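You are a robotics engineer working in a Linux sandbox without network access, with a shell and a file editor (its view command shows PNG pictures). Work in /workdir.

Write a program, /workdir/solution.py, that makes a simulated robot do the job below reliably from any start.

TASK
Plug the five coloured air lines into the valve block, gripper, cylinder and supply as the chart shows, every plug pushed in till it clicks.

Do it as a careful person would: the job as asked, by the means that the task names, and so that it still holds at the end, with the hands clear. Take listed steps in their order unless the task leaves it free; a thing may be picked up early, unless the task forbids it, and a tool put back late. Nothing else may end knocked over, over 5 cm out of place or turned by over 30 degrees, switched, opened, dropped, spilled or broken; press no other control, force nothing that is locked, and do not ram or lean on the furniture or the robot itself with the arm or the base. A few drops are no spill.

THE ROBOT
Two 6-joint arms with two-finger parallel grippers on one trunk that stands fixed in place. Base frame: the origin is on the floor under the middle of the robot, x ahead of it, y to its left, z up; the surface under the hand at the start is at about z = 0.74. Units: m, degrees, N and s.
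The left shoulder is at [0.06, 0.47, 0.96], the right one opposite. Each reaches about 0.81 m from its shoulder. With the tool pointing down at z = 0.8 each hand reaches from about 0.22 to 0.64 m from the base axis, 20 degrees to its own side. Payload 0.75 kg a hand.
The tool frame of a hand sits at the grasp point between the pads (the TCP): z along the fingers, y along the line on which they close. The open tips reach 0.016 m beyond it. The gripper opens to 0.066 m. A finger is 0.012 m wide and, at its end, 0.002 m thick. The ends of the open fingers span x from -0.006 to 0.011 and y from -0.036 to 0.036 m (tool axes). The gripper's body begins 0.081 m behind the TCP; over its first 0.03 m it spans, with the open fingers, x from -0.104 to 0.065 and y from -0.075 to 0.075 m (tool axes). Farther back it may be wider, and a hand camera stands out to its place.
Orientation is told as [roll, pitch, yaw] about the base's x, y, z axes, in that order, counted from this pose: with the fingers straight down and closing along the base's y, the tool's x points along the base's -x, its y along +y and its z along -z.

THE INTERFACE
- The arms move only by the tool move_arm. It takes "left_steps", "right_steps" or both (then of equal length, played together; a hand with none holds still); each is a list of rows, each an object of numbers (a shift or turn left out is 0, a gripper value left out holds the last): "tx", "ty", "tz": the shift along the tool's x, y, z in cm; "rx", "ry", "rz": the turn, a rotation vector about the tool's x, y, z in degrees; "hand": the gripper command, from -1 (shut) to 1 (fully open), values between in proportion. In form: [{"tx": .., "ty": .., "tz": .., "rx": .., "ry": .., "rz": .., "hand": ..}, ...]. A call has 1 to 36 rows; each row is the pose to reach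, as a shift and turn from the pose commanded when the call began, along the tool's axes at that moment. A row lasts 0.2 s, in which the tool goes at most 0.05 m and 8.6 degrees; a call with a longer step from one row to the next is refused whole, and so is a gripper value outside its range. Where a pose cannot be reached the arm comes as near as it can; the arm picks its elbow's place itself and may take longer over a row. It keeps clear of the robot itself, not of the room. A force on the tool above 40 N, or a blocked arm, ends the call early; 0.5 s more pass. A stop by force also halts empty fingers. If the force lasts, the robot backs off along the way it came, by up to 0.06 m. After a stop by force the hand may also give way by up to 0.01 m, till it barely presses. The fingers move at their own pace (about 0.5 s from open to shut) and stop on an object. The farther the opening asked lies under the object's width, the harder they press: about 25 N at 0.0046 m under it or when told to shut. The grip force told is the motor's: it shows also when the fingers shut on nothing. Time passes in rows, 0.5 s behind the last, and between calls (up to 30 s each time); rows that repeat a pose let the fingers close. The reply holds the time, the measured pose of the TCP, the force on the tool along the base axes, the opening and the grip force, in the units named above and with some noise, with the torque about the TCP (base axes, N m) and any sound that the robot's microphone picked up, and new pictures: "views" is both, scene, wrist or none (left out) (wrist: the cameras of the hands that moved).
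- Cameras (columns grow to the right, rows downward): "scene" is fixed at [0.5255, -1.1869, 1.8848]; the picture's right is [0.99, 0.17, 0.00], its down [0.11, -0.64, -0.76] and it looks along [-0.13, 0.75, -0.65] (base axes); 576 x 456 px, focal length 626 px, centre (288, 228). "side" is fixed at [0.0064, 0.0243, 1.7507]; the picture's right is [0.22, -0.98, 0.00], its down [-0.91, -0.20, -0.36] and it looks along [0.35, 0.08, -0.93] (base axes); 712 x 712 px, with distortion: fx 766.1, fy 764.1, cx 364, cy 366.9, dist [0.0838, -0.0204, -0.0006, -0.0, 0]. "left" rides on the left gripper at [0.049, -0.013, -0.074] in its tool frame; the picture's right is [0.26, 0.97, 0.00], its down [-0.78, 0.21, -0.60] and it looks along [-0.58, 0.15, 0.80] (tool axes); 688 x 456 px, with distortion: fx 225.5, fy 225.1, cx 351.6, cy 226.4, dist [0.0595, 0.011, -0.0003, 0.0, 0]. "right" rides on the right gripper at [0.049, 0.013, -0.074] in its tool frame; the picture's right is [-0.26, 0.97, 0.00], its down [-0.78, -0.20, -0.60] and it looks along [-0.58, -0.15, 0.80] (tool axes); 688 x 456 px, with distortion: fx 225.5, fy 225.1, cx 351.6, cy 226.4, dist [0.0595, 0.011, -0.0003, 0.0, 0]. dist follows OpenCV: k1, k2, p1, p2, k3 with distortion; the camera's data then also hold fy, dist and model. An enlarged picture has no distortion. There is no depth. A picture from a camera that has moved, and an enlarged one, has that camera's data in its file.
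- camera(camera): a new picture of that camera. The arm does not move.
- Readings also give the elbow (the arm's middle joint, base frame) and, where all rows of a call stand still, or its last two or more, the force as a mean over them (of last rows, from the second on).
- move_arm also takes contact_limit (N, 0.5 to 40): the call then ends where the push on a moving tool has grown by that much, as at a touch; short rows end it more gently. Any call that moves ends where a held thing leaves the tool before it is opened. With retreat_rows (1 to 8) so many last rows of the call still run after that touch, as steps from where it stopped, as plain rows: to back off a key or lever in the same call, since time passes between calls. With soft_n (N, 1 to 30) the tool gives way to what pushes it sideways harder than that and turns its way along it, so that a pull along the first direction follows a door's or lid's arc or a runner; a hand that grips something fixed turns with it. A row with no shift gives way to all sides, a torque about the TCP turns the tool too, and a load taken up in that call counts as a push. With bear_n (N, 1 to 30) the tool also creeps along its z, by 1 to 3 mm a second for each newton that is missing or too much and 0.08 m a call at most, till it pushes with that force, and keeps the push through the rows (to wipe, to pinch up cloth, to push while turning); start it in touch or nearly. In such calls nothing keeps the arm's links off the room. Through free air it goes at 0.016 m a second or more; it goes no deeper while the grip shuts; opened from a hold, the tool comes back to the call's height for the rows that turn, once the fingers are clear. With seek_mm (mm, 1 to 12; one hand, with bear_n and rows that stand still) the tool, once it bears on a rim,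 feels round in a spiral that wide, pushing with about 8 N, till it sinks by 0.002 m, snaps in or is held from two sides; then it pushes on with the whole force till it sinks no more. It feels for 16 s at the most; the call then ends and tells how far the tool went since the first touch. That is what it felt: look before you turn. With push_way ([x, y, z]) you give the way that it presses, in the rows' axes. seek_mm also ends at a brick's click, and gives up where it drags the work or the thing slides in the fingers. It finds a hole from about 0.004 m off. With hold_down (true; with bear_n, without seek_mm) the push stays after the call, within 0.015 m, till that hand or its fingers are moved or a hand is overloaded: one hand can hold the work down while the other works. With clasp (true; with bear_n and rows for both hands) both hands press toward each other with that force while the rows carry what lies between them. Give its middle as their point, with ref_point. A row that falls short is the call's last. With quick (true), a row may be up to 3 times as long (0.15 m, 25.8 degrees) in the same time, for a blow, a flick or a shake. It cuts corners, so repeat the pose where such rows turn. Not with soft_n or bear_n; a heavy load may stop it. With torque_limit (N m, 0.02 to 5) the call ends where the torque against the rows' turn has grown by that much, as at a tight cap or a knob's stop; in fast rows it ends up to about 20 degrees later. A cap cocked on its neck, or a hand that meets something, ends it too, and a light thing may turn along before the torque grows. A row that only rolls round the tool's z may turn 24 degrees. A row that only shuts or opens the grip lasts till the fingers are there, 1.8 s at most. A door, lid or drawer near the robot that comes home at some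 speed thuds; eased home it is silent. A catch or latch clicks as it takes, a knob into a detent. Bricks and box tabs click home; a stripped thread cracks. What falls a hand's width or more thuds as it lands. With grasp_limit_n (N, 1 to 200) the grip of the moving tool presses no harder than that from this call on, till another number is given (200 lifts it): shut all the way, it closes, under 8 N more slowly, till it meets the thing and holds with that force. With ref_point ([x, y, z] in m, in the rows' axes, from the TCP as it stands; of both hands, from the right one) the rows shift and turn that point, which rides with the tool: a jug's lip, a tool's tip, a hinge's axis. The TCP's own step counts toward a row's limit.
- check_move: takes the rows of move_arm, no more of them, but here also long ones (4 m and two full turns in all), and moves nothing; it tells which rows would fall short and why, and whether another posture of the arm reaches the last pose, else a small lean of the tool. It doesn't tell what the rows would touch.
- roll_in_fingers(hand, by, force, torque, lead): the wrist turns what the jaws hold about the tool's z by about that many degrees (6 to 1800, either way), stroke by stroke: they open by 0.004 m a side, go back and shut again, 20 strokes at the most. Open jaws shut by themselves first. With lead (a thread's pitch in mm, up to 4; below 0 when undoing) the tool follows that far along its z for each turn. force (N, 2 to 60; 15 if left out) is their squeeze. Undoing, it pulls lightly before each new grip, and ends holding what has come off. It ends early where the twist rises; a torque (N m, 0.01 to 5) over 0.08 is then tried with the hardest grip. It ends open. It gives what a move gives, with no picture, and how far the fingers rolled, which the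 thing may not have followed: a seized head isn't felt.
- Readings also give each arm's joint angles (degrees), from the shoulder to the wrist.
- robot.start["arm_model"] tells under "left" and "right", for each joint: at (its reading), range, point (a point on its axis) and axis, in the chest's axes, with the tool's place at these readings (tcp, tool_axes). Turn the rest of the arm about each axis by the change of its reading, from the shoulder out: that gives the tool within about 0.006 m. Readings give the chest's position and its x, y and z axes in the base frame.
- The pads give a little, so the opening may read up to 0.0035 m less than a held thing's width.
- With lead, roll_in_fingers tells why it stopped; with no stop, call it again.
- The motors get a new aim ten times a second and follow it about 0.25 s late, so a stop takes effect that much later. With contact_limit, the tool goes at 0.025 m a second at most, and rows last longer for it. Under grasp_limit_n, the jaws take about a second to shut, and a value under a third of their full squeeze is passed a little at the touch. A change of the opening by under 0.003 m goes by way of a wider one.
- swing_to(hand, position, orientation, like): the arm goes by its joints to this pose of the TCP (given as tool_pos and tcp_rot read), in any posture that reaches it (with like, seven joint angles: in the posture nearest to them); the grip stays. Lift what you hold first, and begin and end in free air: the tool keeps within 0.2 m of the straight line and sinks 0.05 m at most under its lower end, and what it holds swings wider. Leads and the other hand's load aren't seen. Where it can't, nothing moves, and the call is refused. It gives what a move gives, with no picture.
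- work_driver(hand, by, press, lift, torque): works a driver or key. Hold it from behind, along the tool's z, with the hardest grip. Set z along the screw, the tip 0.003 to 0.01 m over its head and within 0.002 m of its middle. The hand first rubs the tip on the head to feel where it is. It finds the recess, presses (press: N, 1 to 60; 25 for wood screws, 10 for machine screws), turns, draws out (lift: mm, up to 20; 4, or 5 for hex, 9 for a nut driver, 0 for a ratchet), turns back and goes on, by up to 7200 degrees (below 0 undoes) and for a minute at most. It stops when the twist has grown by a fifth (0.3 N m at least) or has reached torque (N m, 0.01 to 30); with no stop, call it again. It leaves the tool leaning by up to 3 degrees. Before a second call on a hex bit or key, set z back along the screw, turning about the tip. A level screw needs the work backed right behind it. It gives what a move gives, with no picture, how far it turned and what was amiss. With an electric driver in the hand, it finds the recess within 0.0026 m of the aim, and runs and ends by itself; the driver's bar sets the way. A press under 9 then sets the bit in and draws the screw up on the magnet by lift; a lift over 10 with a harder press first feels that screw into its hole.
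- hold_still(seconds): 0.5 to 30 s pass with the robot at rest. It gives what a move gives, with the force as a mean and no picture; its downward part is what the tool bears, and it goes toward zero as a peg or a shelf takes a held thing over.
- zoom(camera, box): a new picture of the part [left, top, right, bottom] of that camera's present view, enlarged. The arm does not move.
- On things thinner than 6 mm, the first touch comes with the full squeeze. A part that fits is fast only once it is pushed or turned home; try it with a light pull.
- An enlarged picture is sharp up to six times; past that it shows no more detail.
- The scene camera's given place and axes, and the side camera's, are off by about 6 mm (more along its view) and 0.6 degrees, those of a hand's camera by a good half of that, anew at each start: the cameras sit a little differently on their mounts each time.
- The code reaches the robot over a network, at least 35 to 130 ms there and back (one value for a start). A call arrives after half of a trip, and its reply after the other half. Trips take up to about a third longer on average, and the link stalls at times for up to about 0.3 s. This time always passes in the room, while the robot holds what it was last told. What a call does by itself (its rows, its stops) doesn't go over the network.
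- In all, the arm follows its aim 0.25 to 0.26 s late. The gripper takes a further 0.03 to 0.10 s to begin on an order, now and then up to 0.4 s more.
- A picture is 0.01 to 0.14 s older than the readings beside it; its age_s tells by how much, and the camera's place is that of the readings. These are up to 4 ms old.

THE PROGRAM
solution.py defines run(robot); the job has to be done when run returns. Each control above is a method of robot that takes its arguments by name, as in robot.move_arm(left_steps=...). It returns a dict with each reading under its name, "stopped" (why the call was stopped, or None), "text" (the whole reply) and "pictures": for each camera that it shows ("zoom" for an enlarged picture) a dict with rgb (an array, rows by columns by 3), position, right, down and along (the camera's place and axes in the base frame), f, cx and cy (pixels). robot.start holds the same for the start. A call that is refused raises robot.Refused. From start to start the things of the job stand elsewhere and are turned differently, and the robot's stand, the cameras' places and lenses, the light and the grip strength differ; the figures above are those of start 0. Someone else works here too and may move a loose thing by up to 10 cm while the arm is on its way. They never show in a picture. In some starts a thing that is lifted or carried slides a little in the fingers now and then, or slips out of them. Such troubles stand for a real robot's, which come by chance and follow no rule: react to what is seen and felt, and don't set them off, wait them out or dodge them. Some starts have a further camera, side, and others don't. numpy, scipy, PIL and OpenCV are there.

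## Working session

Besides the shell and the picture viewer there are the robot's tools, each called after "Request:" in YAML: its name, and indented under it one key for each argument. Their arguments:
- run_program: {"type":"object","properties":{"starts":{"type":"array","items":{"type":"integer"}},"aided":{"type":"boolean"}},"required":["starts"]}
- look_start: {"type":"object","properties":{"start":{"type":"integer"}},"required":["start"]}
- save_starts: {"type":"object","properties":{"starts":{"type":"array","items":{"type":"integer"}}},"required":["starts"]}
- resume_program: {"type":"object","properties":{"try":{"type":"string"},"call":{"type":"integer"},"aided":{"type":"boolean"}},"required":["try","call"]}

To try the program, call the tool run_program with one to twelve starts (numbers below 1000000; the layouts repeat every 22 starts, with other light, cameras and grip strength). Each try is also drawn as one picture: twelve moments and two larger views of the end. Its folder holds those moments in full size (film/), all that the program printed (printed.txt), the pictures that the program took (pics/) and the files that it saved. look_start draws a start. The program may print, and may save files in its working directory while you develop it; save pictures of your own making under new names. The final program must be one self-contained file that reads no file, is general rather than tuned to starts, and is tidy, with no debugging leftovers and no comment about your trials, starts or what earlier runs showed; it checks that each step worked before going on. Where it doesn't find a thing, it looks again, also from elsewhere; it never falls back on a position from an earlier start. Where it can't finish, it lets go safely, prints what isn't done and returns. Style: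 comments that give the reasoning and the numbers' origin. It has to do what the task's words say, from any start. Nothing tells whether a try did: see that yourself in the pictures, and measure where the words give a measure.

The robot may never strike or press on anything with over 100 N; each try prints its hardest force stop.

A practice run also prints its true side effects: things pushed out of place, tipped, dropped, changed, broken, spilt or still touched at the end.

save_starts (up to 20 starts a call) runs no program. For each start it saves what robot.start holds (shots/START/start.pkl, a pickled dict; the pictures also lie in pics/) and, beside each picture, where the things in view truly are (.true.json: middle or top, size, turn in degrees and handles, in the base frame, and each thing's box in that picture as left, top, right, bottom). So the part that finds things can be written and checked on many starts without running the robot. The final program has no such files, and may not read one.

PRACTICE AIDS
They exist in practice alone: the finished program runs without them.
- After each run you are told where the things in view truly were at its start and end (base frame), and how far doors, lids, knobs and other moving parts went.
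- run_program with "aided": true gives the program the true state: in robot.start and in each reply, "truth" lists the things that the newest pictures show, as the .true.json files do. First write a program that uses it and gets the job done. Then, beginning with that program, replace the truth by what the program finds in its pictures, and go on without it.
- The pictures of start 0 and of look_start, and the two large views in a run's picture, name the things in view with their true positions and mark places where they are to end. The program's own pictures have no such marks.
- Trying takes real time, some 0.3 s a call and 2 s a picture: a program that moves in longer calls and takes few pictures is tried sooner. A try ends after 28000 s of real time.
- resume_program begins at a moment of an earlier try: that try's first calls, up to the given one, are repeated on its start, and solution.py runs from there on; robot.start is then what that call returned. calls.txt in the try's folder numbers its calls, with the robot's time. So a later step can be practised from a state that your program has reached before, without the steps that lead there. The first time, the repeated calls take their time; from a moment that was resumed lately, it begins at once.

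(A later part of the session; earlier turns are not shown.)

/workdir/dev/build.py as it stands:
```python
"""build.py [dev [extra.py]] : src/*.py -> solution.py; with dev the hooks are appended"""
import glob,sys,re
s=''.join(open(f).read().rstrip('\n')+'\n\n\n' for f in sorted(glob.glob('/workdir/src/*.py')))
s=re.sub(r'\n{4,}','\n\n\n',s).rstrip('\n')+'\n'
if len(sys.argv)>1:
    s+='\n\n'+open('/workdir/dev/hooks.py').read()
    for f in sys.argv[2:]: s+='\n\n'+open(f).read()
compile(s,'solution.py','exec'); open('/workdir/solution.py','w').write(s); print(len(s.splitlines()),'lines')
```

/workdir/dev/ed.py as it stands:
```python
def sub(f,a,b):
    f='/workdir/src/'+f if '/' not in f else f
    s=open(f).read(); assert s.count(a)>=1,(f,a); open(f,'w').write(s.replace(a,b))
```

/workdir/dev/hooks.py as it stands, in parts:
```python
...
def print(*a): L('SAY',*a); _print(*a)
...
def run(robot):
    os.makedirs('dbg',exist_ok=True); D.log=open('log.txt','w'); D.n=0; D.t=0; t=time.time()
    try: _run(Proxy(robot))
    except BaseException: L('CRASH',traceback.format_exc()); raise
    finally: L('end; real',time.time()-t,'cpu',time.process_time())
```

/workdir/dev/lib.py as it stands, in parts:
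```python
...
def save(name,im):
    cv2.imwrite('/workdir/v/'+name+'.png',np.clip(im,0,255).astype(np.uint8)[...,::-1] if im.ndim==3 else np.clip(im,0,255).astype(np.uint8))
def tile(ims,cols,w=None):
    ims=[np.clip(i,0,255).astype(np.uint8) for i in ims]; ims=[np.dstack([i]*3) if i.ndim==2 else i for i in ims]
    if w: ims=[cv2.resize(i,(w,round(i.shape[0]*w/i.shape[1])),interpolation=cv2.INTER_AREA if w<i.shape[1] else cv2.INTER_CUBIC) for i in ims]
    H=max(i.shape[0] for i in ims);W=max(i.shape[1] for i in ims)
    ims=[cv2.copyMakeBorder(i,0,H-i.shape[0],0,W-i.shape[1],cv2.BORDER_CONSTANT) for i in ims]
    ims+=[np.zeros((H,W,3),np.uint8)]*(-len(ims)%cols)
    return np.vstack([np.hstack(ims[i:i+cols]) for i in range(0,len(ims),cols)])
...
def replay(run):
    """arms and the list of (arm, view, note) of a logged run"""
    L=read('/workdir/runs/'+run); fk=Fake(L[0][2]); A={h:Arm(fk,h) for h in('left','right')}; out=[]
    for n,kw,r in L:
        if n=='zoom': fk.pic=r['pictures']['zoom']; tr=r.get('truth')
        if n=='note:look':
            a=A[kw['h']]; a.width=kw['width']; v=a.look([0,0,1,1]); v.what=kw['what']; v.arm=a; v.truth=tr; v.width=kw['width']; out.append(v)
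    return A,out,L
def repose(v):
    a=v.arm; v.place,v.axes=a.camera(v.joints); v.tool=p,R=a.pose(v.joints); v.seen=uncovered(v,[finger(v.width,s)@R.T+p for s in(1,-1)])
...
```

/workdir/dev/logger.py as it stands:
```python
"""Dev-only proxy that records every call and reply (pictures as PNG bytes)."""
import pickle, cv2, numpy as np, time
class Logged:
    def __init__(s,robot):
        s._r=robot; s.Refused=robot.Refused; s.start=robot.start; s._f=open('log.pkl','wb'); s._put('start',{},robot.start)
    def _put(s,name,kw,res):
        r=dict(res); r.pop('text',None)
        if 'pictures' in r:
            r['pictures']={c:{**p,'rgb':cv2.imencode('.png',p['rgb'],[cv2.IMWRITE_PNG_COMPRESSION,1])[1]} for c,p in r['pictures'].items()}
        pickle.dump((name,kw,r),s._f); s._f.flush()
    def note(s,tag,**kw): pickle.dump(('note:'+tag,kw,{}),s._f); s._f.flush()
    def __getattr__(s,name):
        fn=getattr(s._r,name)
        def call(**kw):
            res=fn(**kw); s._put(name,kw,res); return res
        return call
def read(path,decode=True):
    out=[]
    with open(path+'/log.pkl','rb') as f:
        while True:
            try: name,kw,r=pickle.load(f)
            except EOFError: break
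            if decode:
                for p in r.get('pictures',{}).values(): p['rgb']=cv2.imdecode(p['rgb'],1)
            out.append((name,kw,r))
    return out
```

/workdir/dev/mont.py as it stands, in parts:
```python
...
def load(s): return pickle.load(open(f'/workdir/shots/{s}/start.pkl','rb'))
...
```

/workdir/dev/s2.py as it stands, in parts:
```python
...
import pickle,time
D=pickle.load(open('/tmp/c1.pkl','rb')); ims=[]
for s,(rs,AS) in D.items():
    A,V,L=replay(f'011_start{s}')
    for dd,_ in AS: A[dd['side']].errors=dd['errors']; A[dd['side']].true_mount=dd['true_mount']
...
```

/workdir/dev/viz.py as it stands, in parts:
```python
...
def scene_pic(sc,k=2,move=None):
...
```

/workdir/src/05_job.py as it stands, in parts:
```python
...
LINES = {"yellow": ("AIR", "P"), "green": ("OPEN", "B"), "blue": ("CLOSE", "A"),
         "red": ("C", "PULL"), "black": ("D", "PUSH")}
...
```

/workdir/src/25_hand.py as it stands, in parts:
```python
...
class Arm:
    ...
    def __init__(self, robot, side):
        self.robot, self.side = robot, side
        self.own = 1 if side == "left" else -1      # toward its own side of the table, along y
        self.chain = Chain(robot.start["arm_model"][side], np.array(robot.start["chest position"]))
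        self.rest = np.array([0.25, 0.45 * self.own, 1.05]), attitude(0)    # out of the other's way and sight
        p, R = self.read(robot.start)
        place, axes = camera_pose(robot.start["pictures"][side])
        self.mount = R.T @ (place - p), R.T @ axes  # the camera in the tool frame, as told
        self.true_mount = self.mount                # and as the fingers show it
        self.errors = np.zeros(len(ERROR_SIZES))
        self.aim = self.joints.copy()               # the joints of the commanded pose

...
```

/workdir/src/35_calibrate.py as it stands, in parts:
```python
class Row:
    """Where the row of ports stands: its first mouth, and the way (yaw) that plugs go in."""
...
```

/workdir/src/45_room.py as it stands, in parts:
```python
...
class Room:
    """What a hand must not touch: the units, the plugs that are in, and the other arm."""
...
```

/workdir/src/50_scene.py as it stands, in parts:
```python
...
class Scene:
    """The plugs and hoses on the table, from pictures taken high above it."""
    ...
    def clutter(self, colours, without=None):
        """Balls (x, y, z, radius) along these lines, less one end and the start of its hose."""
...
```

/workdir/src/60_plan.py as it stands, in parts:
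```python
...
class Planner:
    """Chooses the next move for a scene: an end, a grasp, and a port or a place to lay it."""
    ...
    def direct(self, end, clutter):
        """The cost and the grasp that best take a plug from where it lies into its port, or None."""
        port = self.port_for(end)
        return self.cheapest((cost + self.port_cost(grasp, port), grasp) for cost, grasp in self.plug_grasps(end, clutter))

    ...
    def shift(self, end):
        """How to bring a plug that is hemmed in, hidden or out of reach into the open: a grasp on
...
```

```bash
            # Laid down pointing away from its other end, it won't be swung about by its hose.
            turns = np.repeat(np.radians([0, 40, -40, 80, -80]), len(goals))
            plugs = goals = np.tile(goals, (5, 1))
            yaws = grasp.state[3] + turns
            costs = np.abs(wrap(yaws - direction(goals - end.other.tail)))
        others = cKDTree(np.vstack([scene.clutter(set(LINES) - {end.colour})[:, :2], end.other.tail]))
        space = others.query(plugs)[0]
        back = -row.local(np.column_stack([plugs, 0 * yaws]))[:, 0]
        costs += 8 * ramp(space, 0.04, 0.012) + 3 * ramp(back, 0.09, 0.05) + 8 * np.linalg.norm(goals - start, axis=1)
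        fine = (space > 0.012) & (back > 0.05) & (np.linalg.norm(plugs - middle, axis=1) > 0.025) & (others.query(goals)[0] > 0.012)
        fine &= np.minimum(scene.inland[scene.cell(plugs)], scene.inland[scene.cell(goals)]) > 0.025
        if end.other.port:
            fine &= np.linalg.norm(goals - end.other.tail, axis=1) < HOSE - length - 0.03
        for k in np.flatnonzero(fine)[np.argsort(costs[fine])]:
            goal = np.array([*goals[k], grasp.state[2], grasp.state[3] + turns[k], 0, 0])
            if (grasp.reachable(goal) and self.handy(np.array([*plugs[k], LYING_Z, yaws[k], 0, 0]), self.port_for(end))
                    and abs(grasp.arm.joints_for(*grasp.pose(goal))[5] - grasp.arm.joints_for(*grasp.pose())[5]) < math.pi
                    and grasp.clearance(self.room, goal) > 0.005):
                return costs[k], goal
        return None
E
cat > src/70_work.py <<'E'

CARRY = np.array([0, 0, 0.06])    # over the hoses that stand out of the ports


def look_at_plug(arm, colour, state):
    """From just above, where the plug lies that is expected about here."""
    view = arm.look(HOVER_BOX)
    image = coloured(view, colour)
    rough, likeness = plug_near(view, image, state, 0.01, state[3] + np.radians([-20, -10, 0, 10, 20]))
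    exact, share = fit_outline([(view, image, view.seen)], plug_parts, rough,
                               np.array([0.002, 0.002, 0.0007, 0.1, 0.05, 0.1]), (0.003, 0.002, 0.0015, 0.001, 0.001))
    if likeness < 0.4 or np.linalg.norm(rough[:2] - state[:2]) > 0.009:
        raise Failed(f"the {colour} plug is not where it was seen")
    return exact if share > 0.4 else rough


def look_at_hose(arm, colour, state):
    """Likewise for a piece of hose: the 20 mm strip that has its colour, with none beside it."""
    view = arm.look(HOVER_BOX)
    image = coloured(view, colour)
    strip = np.array([[[x, y, 0] for x in np.linspace(-0.01, 0.01, 9)] for y in (-0.0012, 0.0012, -0.0042, 0.0042)])
    states = [np.array([*state[:3] + side * plug_axes(state)[:, 1], state[3] + twist, 0, 0])
              for side in np.arange(-0.008, 0.0081, 0.0005) for twist in np.radians([-18, -12, -6, 0, 6, 12, 18])]
    pixels = view.project(np.array([near[:3] + strip @ plug_axes(near).T for near in states]))
    likeness = sample(image * view.seen, pixels).mean(2) @ [0.5, 0.5, -0.3, -0.3]
    if likeness.max() < 0.5:
        raise Failed(f"the {colour} hose is not where it was seen")
    return np.mean([near for near, like in zip(states, likeness) if like > likeness.max() - 0.03], 0)


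def look_at_hold(hold, colour):
    """Measure how the plug sits in the fingers. The pads keep it centred and straight between
    them, so it can only slide and pitch; if it has, the fit is begun from several such states."""
    view = hold.view = hold.arm.look(GRIP_BOX)
    sights = [(view, coloured(view, colour), view.seen)]
    fit = lambda start: fit_outline(sights, lambda state: hold.parts(view.tool, state), start,
                                    np.array([0.0015, 0.0004, 0.0015, 0.015, 0.07, 0.1]), (0.004, 0.003, 0.002, 0.001, 0.001, 0.001))
    state, share = fit(hold.state)
    if share < 0.65:
        for x, z, pitch in itertools.product((0, 0.005, -0.005), (0, 0.003, -0.003), np.radians([0, 18, -18])):
            other, other_share = fit(hold.state + [x, 0, z, 0, pitch, 0])
            if other_share > share + 0.03:
                state, share = other, other_share
        state, share = fit(state)
    if share < 0.4:
        raise Failed(f"the {colour} plug does not show in the fingers as it should")
    hold.state = state


def look_at_port(room, hold, colour, port):
    """With the plug held before it, where the mouth is; None if it doesn't show."""
    look_at_hold(hold, colour)
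    view, mouth = hold.view, room.row.mouth(port)
    seen = view.seen * uncovered(view, hold.parts(view.tool, hold.state, (BODY, *STEEL)))
    pixel, fit = port_near(view, brass(view.rgb), mouth, 0.007, seen)
    if fit < 0.6:
        return None
    # The picture tells a ray. Along it, the port's height is known better than its distance.
    ray, trust = view.rays(pixel), np.array([1 / 0.002, 0, 1 / 0.001]) ** 2
    return view.place + ray * (ray * trust @ (mouth - view.place)) / (ray * trust @ ray)


def viewpoints(room, hold, port, lean):
    """Places for the plug's middle from which the port shows between the fingers, the best first."""
    row, view = room.row, hold.view
    rim = row.mouth(port) + np.column_stack([np.zeros(24), np.vstack([circle(BORE, 12), circle(0.007, 12)])])
    seen = view.seen * uncovered(view, hold.parts(view.tool, hold.state, (BODY, *STEEL)))
    places = []
    for back, side in itertools.product((0.012, 0.016, 0.021), np.arange(-0.008, 0.0081, 0.002)):
        middle = row.mouth(port) + row.axes @ rx(lean) @ [-NOSE - back, side, 0]
        p, R = hold.pose(middle, row.yaw, lean)
        shown = sample(seen, view.project(view.tool[0] + (rim - p) @ R @ view.tool[1].T)).mean()
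        places.append((shown - 5 * back - 10 * abs(side), middle))
    return [middle for _, middle in sorted(places, key=lambda place: -place[0])]


def take(room, colour, grasp):
    """Look once more from just above, go down and close the fingers."""
    arm = grasp.arm
    p, R = grasp.pose()
    room.travel(arm, p - HOVER * R[:, 2], R, 0.026)
    grasp.state = (look_at_hose if grasp.hose else look_at_plug)(arm, colour, grasp.state)
    p, R = grasp.pose()
    arm.settle(p - 0.016 * R[:, 2], R, [0.002, 0.002, 0.004], width=grasp.width)
    arm.settle(p, R, [0.002, 0.002, 0.0012], step=0.008)
    arm.grip(0)
    # The pads give about 1 mm on the 14 mm plug and on the 5 mm hose.
    if abs(arm.width - (0.004 if grasp.hose else 0.0133)) > 0.002:
        arm.grip(grasp.width)
        raise Failed(f"the fingers did not close on the {colour} {'hose' if grasp.hose else 'plug'} alone")


def lay_down(room, grasp, state, height=0.03):
    """Carry what is held to where it is to lie, and let go 2 mm over the table."""
    arm = grasp.arm
    p, R = grasp.pose(state)
    room.travel(arm, p + [0, 0, height], R)
    arm.slide(p + [0, 0, 0.002], R, step=0.012, may_stop=True)
    arm.grip(grasp.width)


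def push_home(arm, p, R, way):
    """From the pose with the nipple at the mouth, push in with a rising force till it clicks."""
    joints = arm.joints_for(p + 0.002 * way, R)
    arm.follow([arm.joints_for(p - 0.001 * way, R), joints])
    lead = arm.aim - joints
    for depth, force in ((5, 6), (8, 12), (9, 16), (9.5, 20), (10, 24), (10, 28)):
        joints = arm.joints_for(p + depth / 1000 * way, R)
        reply = arm.command([joints + lead + arm.give(joints, force * way)])
        if "snap" in reply["heard"]:
            return True
        if reply["stopped"] or force > 10 and (arm.pose()[0] - p) @ way < 0.002:
            return False    # on the rim
    return False


def plug_in(room, colour, grasp, port):
    """Lift a plug that has been taken, carry it to its port and push it in till it clicks."""
    arm, row, hold = grasp.arm, room.row, grasp.hold()
    way = row.axes[:, 0]
    p, R = arm.pose()
    hold.state[[0, 2]] = ((grasp.state[:3] - p) @ R @ DOWN)[[0, 2]]
    arm.slide(p - CARRY[2] * R[:, 2], R, step=0.015)
    look_at_hold(hold, colour)

    def best_lean():
        best = lean_at_port(room, hold, port)
        if best is None:
            raise Failed(f"the {colour} plug sits in the fingers so that it can't reach {port}")
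        return best[1]

    room.travel(arm, *hold.pose(row.mouth(port) + STAND_OFF, row.yaw, best_lean()))
    # Heights are the least certain, so further attempts aim a little higher and lower.
    for attempt, lift in enumerate((0, 0, 0.002, -0.002)):
        lean, before = best_lean(), hold.state
        arm.slide(*hold.pose(viewpoints(room, hold, port, lean)[2 * attempt], row.yaw, lean))
        mouth = look_at_port(room, hold, colour, port)
        if mouth is None or abs(hold.state[4] - before[4]) > 0.1:
            continue
        p, R = hold.pose(mouth - NOSE * way + rx(lean) @ [0, 0, lift], row.yaw, lean)
        arm.settle(p - 0.004 * way, R, [0.003, 0.0012, 0.0015])
        clicked = push_home(arm, p, R, way)
        arm.relax()
        if clicked:
            room.seated.add(port)
            arm.grip(LET_GO)
            return
        arm.slide(p - 0.014 * way, R, step=0.008)
    raise Failed(f"the {colour} plug did not click into {port}")
E
cat > src/80_run.py <<'E'

def make_move(room, colour, grasp, goal):
    """Take a plug or hose to its goal. If that fails, it is laid back where it was."""
    arm = grasp.arm
    take(room, colour, grasp)
    try:
        if isinstance(goal, str):
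            plug_in(room, colour, grasp, goal)
        else:
            height = 0.02 if grasp.hose else 0.045    # a hose is kept low, so that its plug trails
            arm.back_off(height)
            lay_down(room, grasp, goal, height)
    except Failed:
        if arm.width > 0.002:
            p, R = arm.pose()
            arm.slide(p + [-0.02, 0, 0], R, may_stop=True)
            arm.slide(p + [-0.04, 0, 0.03], R, may_stop=True)
            lay_down(room, grasp, grasp.state, 0.045)
        raise


def withdraw(arm):
    """Let go of whatever is in the fingers, and draw them up."""
    if arm.pose()[0][2] < TABLE + 0.1:
        if arm.width < 0.015:
            arm.relax()
            arm.grip(0.02)
        arm.back_off(HOVER, may_stop=True)


def connect(arms, room):
    failures, blanks = [], 0
    for _ in range(45):
        # Where the pictures leave nothing to do, look again from a little to each side.
        scene = Scene(survey(arms, room, (0, 0.07, -0.07)[blanks]), room)
        room.seated = {end.port for ends in scene.ends.values() for end in ends if end.port}
        if len(room.seated) == len(PORTS):
            return
        move = Planner(scene, arms, failures).choose()
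        if move is None:
            blanks += 1
            if blanks == 3:
                raise Failed("no way is left to take the remaining plugs")
            continue
        blanks = 0
        end, grasp, goal = move
        try:
            make_move(room, end.colour, grasp, goal)
        except Failed as why:
            print(f"Trying again, as {why}.")
            failures.append((end.colour, grasp.state))
        withdraw(grasp.arm)


def run(robot):
    arms, room = [Arm(robot, side) for side in ("left", "right")], Room()
    try:
        calibrate(arms, room)
        connect(arms, room)
    except Failed as why:
        print(f"Giving up, as {why}.")
    room.make_way(None)
    missing = [f"{colour} in {port}" for colour, ports in LINES.items() for port in ports if port not in room.seated]
    print("Not done: " + ", ".join(missing) + "." if missing else "All ten plugs have clicked in and show in their ports.")
E
sed -i 's/^from scipy.spatial.transform import Rotation/from scipy.spatial import cKDTree\nfrom scipy.spatial.transform import Rotation/' src/00_head.py
python3 - <<'E'
import sys; sys.path.insert(0,'/workdir/dev')
from ed import sub
f='/workdir/dev/viz.py'
s=open(f).read(); s=s[:s.index('def scene_pic')]+'''def scene_pic(sc,k=2,move=None):
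    G=cv2.resize(sc.surface([]),None,fx=k,fy=k); src=cv2.resize(sc.source.astype(np.float32),None,fx=k,fy=k,interpolation=0)
    im=sum(sample(v.rgb,v.project(G))*(src==i)[...,None] for i,v in enumerate(sc.views))
    im=np.ascontiguousarray(im); px=lambda p:np.round((((np.asarray(p)[...,:2]-sc.corner)/CELL+0.5)*k-0.5)[...,::-1]*16).astype(np.int32)
    for c,E in sc.ends.items():
        if E:
            for p in E[0].hose[::2]: cv2.circle(im,tuple(px(p)),20,(255,0,255) if c!='red' else (0,255,255),-1,16,4)
        for e in E:
            if e.state is not None:
                cv2.circle(im,tuple(px(e.state)),16*8*k,COL[c],1,16,4); cv2.line(im,tuple(px(e.state)),tuple(px(e.state[:3]+0.03*plug_axes(e.state)[:,0])),(255,0,255),1,16,4)
            elif e.port is None: cv2.circle(im,tuple(px(e.tail)),16*4*k,(255,128,0),2,16,4)
            else: cv2.circle(im,tuple(px(sc.room.row.mouth(e.port))),16*4*k,COL[c],-1,16,4)
    if move:
        e,g,goal=move; to=sc.room.row.mouth(goal) if isinstance(goal,str) else goal
        cv2.arrowedLine(im,tuple(px(g.state)//16),tuple(px(to)//16),(255,255,255),1,16,0,0.05)
        for st in [g.state]+([] if isinstance(goal,str) else [goal]):
            p,R=g.pose(st)
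            for s in(1,-1): cv2.polylines(im,[px((finger(g.width,s)@R.T+p)[:2])],False,(255,120,0),2,16,4)
    return im[::-1,::-1][:400]
'''
open(f,'w').write(s)
f='/workdir/dev/hooks.py'
s=open(f).read()
i=s.index('def _cal('); j=s.index('_print=print')
s=s[:i]+'''def _cal(r,arms,room):
    D.arms=arms; D.room=room; L('calibrated',room.row.state*1e3,'rms',D.adj[0]*1e3,D.adj[1])
hook(GL,'calibrate',_cal)
def _scene(r,sc,views,room):
    D.scene=sc; dump()
    L('scene',[v.n for v in views],' '.join(f"{c[:3]}:{''.join(('S' if sc.shows_in(c,e.port) else 's') if e.port else 'L' if e.state is not None else '?' for e in E)}{len(E[0].hose)*5 if E else 0}" for c,E in sc.ends.items()))
    J('scene',scene_pic(sc)); D.t0=time.process_time()
hook(Scene,'__init__',_scene)
def _choose(m,pl):
    if not m: L('NO MOVE'); return
    end,g,goal=m; J('scene',scene_pic(pl.scene,2,m))
    L('MOVE',end.colour,'hose' if g.hose else 'plug',g.arm.side,D.room.row.local(g.state[:3])[:2]*1e3,round(math.degrees(wrap(g.state[3]))),'t/l',np.degrees([g.tilt,g.lean]),'w/a',np.array([g.width,g.along])*1e3,'->',goal if isinstance(goal,str) else D.room.row.local(goal[:3])[:2]*1e3,'cpu',time.process_time()-D.t0)
hook(Planner,'choose',_choose)
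def _grip(r,arm,w): L('  grip',w*1e3,'->',arm.width*1e3,'tip z',(arm.pose()[0]+arm.pose()[1]@TIP)[2]*1e3-740,'F',arm.force)
hook(Arm,'grip',_grip)
def _hover(x,arm,colour,state):
    L(' hover like',float(D.pl[1]),'share',float(D.fit[1]),'moved',(x[:3]-state[:3])*1e3,np.degrees(x[3:]-state[3:]),'vs truth',(x[:3]-near_truth(colour,x[:3]))*1e3)
    J('hover',draw(D.view,plug_parts(x)))
hook(GL,'look_at_plug',_hover)
def _hose(x,arm,colour,state):
    L(' hose moved',(x[:3]-state[:3])*1e3,np.degrees(x[3]-state[3]))
    J('hose',draw(D.view,plug_parts(x,[turned([(-.01,.0025),(.01,.0025)],12)])))
hook(GL,'look_at_hose',_hose)
def _hold(r,hold,colour):
    v=hold.view; c=hold.parts(v.tool,hold.state,(np.zeros((1,3)),))[0][0]
    L(' hold share',float(D.fit[1]),hold.state[:3]*1e3,np.degrees(hold.state[3:]),'vs truth',(c-near_truth(colour,c))*1e3)
    J('hold',draw(v,hold.parts(v.tool,hold.state,(BODY,SLEEVE,*STEEL))))
hook(GL,'look_at_hold',_hold)
def _port(m,room,hold,colour,port):
    v=D.view; L(' port',port,'fit',D.pn[1],None if m is None else (m-room.row.mouth(port))*1e3)
    im=draw(v,hold.parts(v.tool,hold.state,(BODY,SLEEVE,*STEEL)))
    c=m if m is not None else room.row.mouth(port)
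    J('hold',draw(v,[c+np.c_[np.zeros(24),circle(r,24)] for r in(0.0038,0.008)],im,(0,255,255)))
hook(GL,'look_at_port',_port)
def _push0(arm,p,R,way): D.push=arm,p,R,way; L(' push from',(arm.pose()[0]-p)*1e3,np.degrees(turn_vector(arm.pose()[1]@R.T)))
def _push(ok,arm,p,R,way): D.push=None; L(' pushed',ok)
D.push=None
hook(GL,'push_home',_push,_push0)
def _cmd(r,arm,aims,width=None,**k):
    if D.push: L('   at',(arm.pose()[0]-D.push[1])*1e3,'F',arm.force,'w',arm.width*1e3)
hook(Arm,'command',_cmd)
def _settle(left,arm,p,R,*a,**k): L('  settle',(arm.pose()[0]-p)*1e3,'F',arm.force)
hook(Arm,'settle',_settle)
'''+s[j:]
s=s.replace("""    finally: L('end; real'""","""    except BaseException: L('CRASH',traceback.format_exc()); raise
    finally: L('end; real'""")
open(f,'w').write(s)
sub('/workdir/dev/lib.py',"room=Room(Row(*S['row']));","room=Room(); room.row=Row(*S['row']);")
E
cat > dev/pl.py <<'E'
"""pl.py run n ... : redo scenes and plans offline"""
from lib import *
import time
ims=[]; run=sys.argv[1]
for a in sys.argv[2:]:
    if '_' in a: run=a; continue
    arms,room,V=state_of(run,int(a)); t=time.time(); sc=Scene(V,room); t1=time.time(); pl=Planner(sc,arms,[]); m=pl.choose()
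    print(run,a,'%.1f %.1f'%(t1-t,time.time()-t1),' '.join(f"{c[:3]}:{''.join(('S' if sc.shows_in(c,e.port) else 's') if e.port else 'L' if e.state is not None else '?' for e in E)}{len(E[0].hose)*5 if E else 0}" for c,E in sc.ends.items()),m and (m[0].colour,m[1].hose,m[1].arm.side,m[2]))
    ims.append(scene_pic(sc,2,m))
save('a',tile(ims,2,950))
E
cd dev && python3 pl.py 012_start5 123 164 242 304 384 462
```

```text
012_start5 123 1.7 0.6 yel:SS430 gre:LL435 blu:LL430 red:LL430 bla:LL430 ('green', False, 'left', 'OPEN')
012_start5 164 1.6 0.5 yel:SS430 gre:SL430 blu:LL430 red:LL430 bla:LL435 ('green', False, 'left', 'B')
012_start5 242 1.4 0.4 yel:SS430 gre:SS430 blu:LL430 red:LL430 bla:SL435 ('black', False, 'left', 'D')
012_start5 304 1.3 0.4 yel:SS425 gre:SS225 blu:LL430 red:LL430 bla:SS385 ('blue', False, 'left', 'CLOSE')
012_start5 384 1.2 0.1 yel:SS430 gre:SS225 blu:SS430 red:LL430 bla:SS380 ('red', False, 'right', 'PULL')
012_start5 462 1.2 0.0 yel:SS430 gre:SS210 blu:SS430 red:SS430 bla:SS360 None
```

View /workdir/v/a.png

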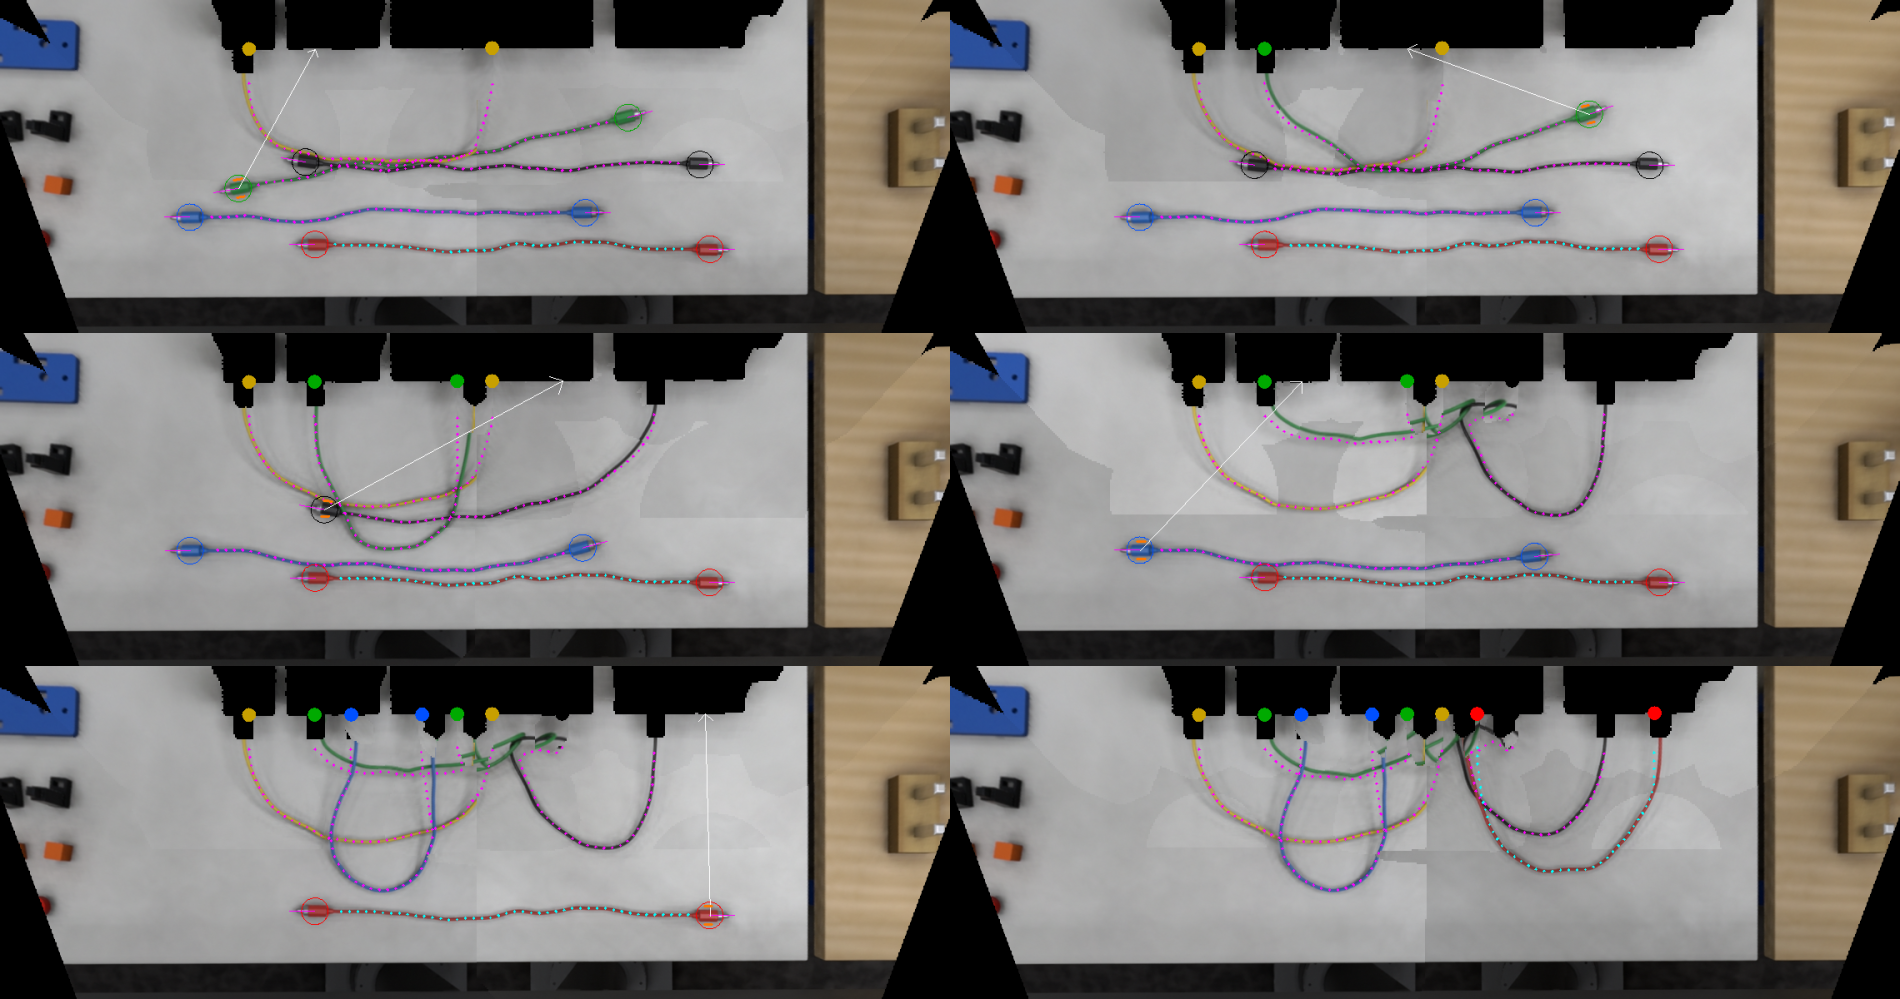

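```bash
cd /workdir/dev && cat > s3.py <<'E'
from lib import *
import time
D=pickle.load(open('/tmp/c1.pkl','rb')); ims=[]
for s in(3,11):
    rs,AS=D[s]; A,V,L=replay(f'011_start{s}')
    for dd,_ in AS: A[dd['side']].errors=dd['errors']; A[dd['side']].true_mount=dd['true_mount']
    V=[v for v in V if v.what=='survey']
    for v in V: repose(v)
    room=Room(); room.row=Row(*rs); sc=Scene(V,room); pl=Planner(sc,list(A.values()),[])
    for c,E in sc.ends.items():
        for e in E:
            if not pl.direct(e,sc.clutter(LINES,e)) or (c=='black' and s==11):
                if e.state[0]>0.54: pl.failures=[(c,e.state)]*2
                t=time.time(); m=pl.shift(e); print(s,c,e.tail,time.time()-t,m and (m[0].hose,m[0].arm.side,np.degrees([m[0].tilt,m[0].lean]),m[0].state,m[1]))
                if m: ims.append(scene_pic(sc,2,(e,*m)))
save('a',tile(ims,2,950))
E
python3 s3.py; cd ..; python3 dev/build.py dev
```

```text
3 green [0.47 0.05] 0.4297306537628174 (False, 'right', array([ 20., -20.]), array([0.46, 0.07, 0.75, 2.18, 0.  , 0.  ]), array([0.39, 0.08, 0.75, 1.48, 0.  , 0.  ]))
3 black [0.5  0.08] 0.2003624439239502 (False, 'left', array([ 12., -10.]), array([0.5 , 0.11, 0.75, 1.57, 0.  , 0.  ]), array([0.39, 0.11, 0.75, 1.57, 0.  , 0.  ]))
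11 black [ 0.54 -0.14] 0.18429303169250488 (True, 'right', array([ 5., 22.]), array([ 0.54, -0.12,  0.74, -1.16,  0.  ,  0.  ]), array([ 0.38, -0.02,  0.74, -0.43,  0.  ,  0.  ]))
11 black [0.44 0.28] 0.2992391586303711 (True, 'left', array([5., 0.]), array([0.44, 0.24, 0.74, 1.57, 0.  , 0.  ]), array([0.34, 0.1 , 0.74, 0.89, 0.  , 0.  ]))
1505 lines
```

View /workdir/v/a.png

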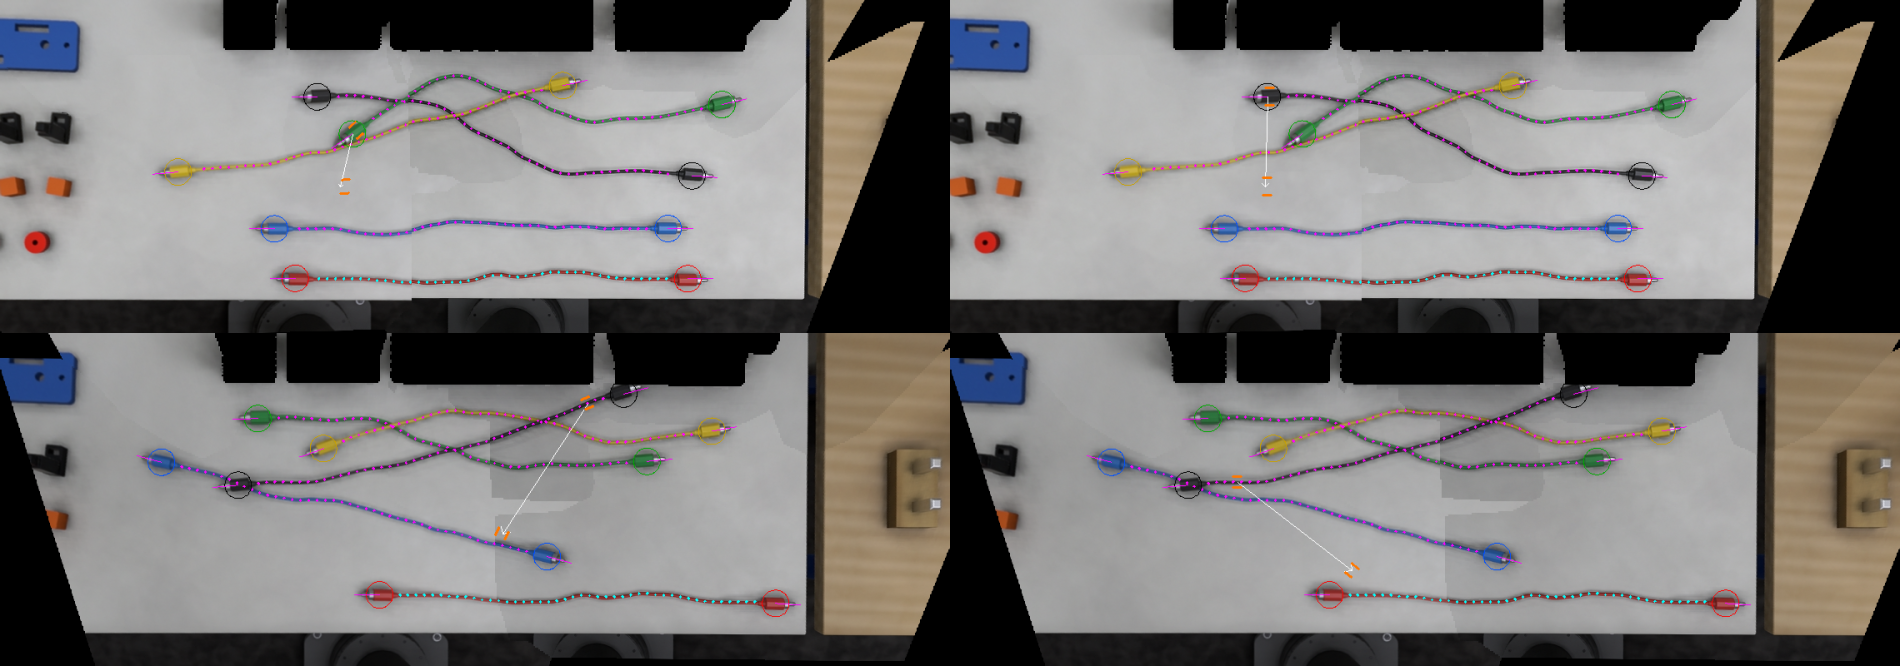

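```bash
cd /workdir && python3 - <<'E'
import sys; sys.path.insert(0,'/workdir/dev')
from ed import sub
sub('/workdir/dev/hooks.py',"'cpu',time.process_time())","'cpu',time.process_time(),'MB',__import__('resource').getrusage(0).ru_maxrss//1024,'began',time.strftime('%H:%M',time.gmtime(t)))")
E
python3 dev/build.py dev; cp -r src bak/003
```

```text
1505 lines
```

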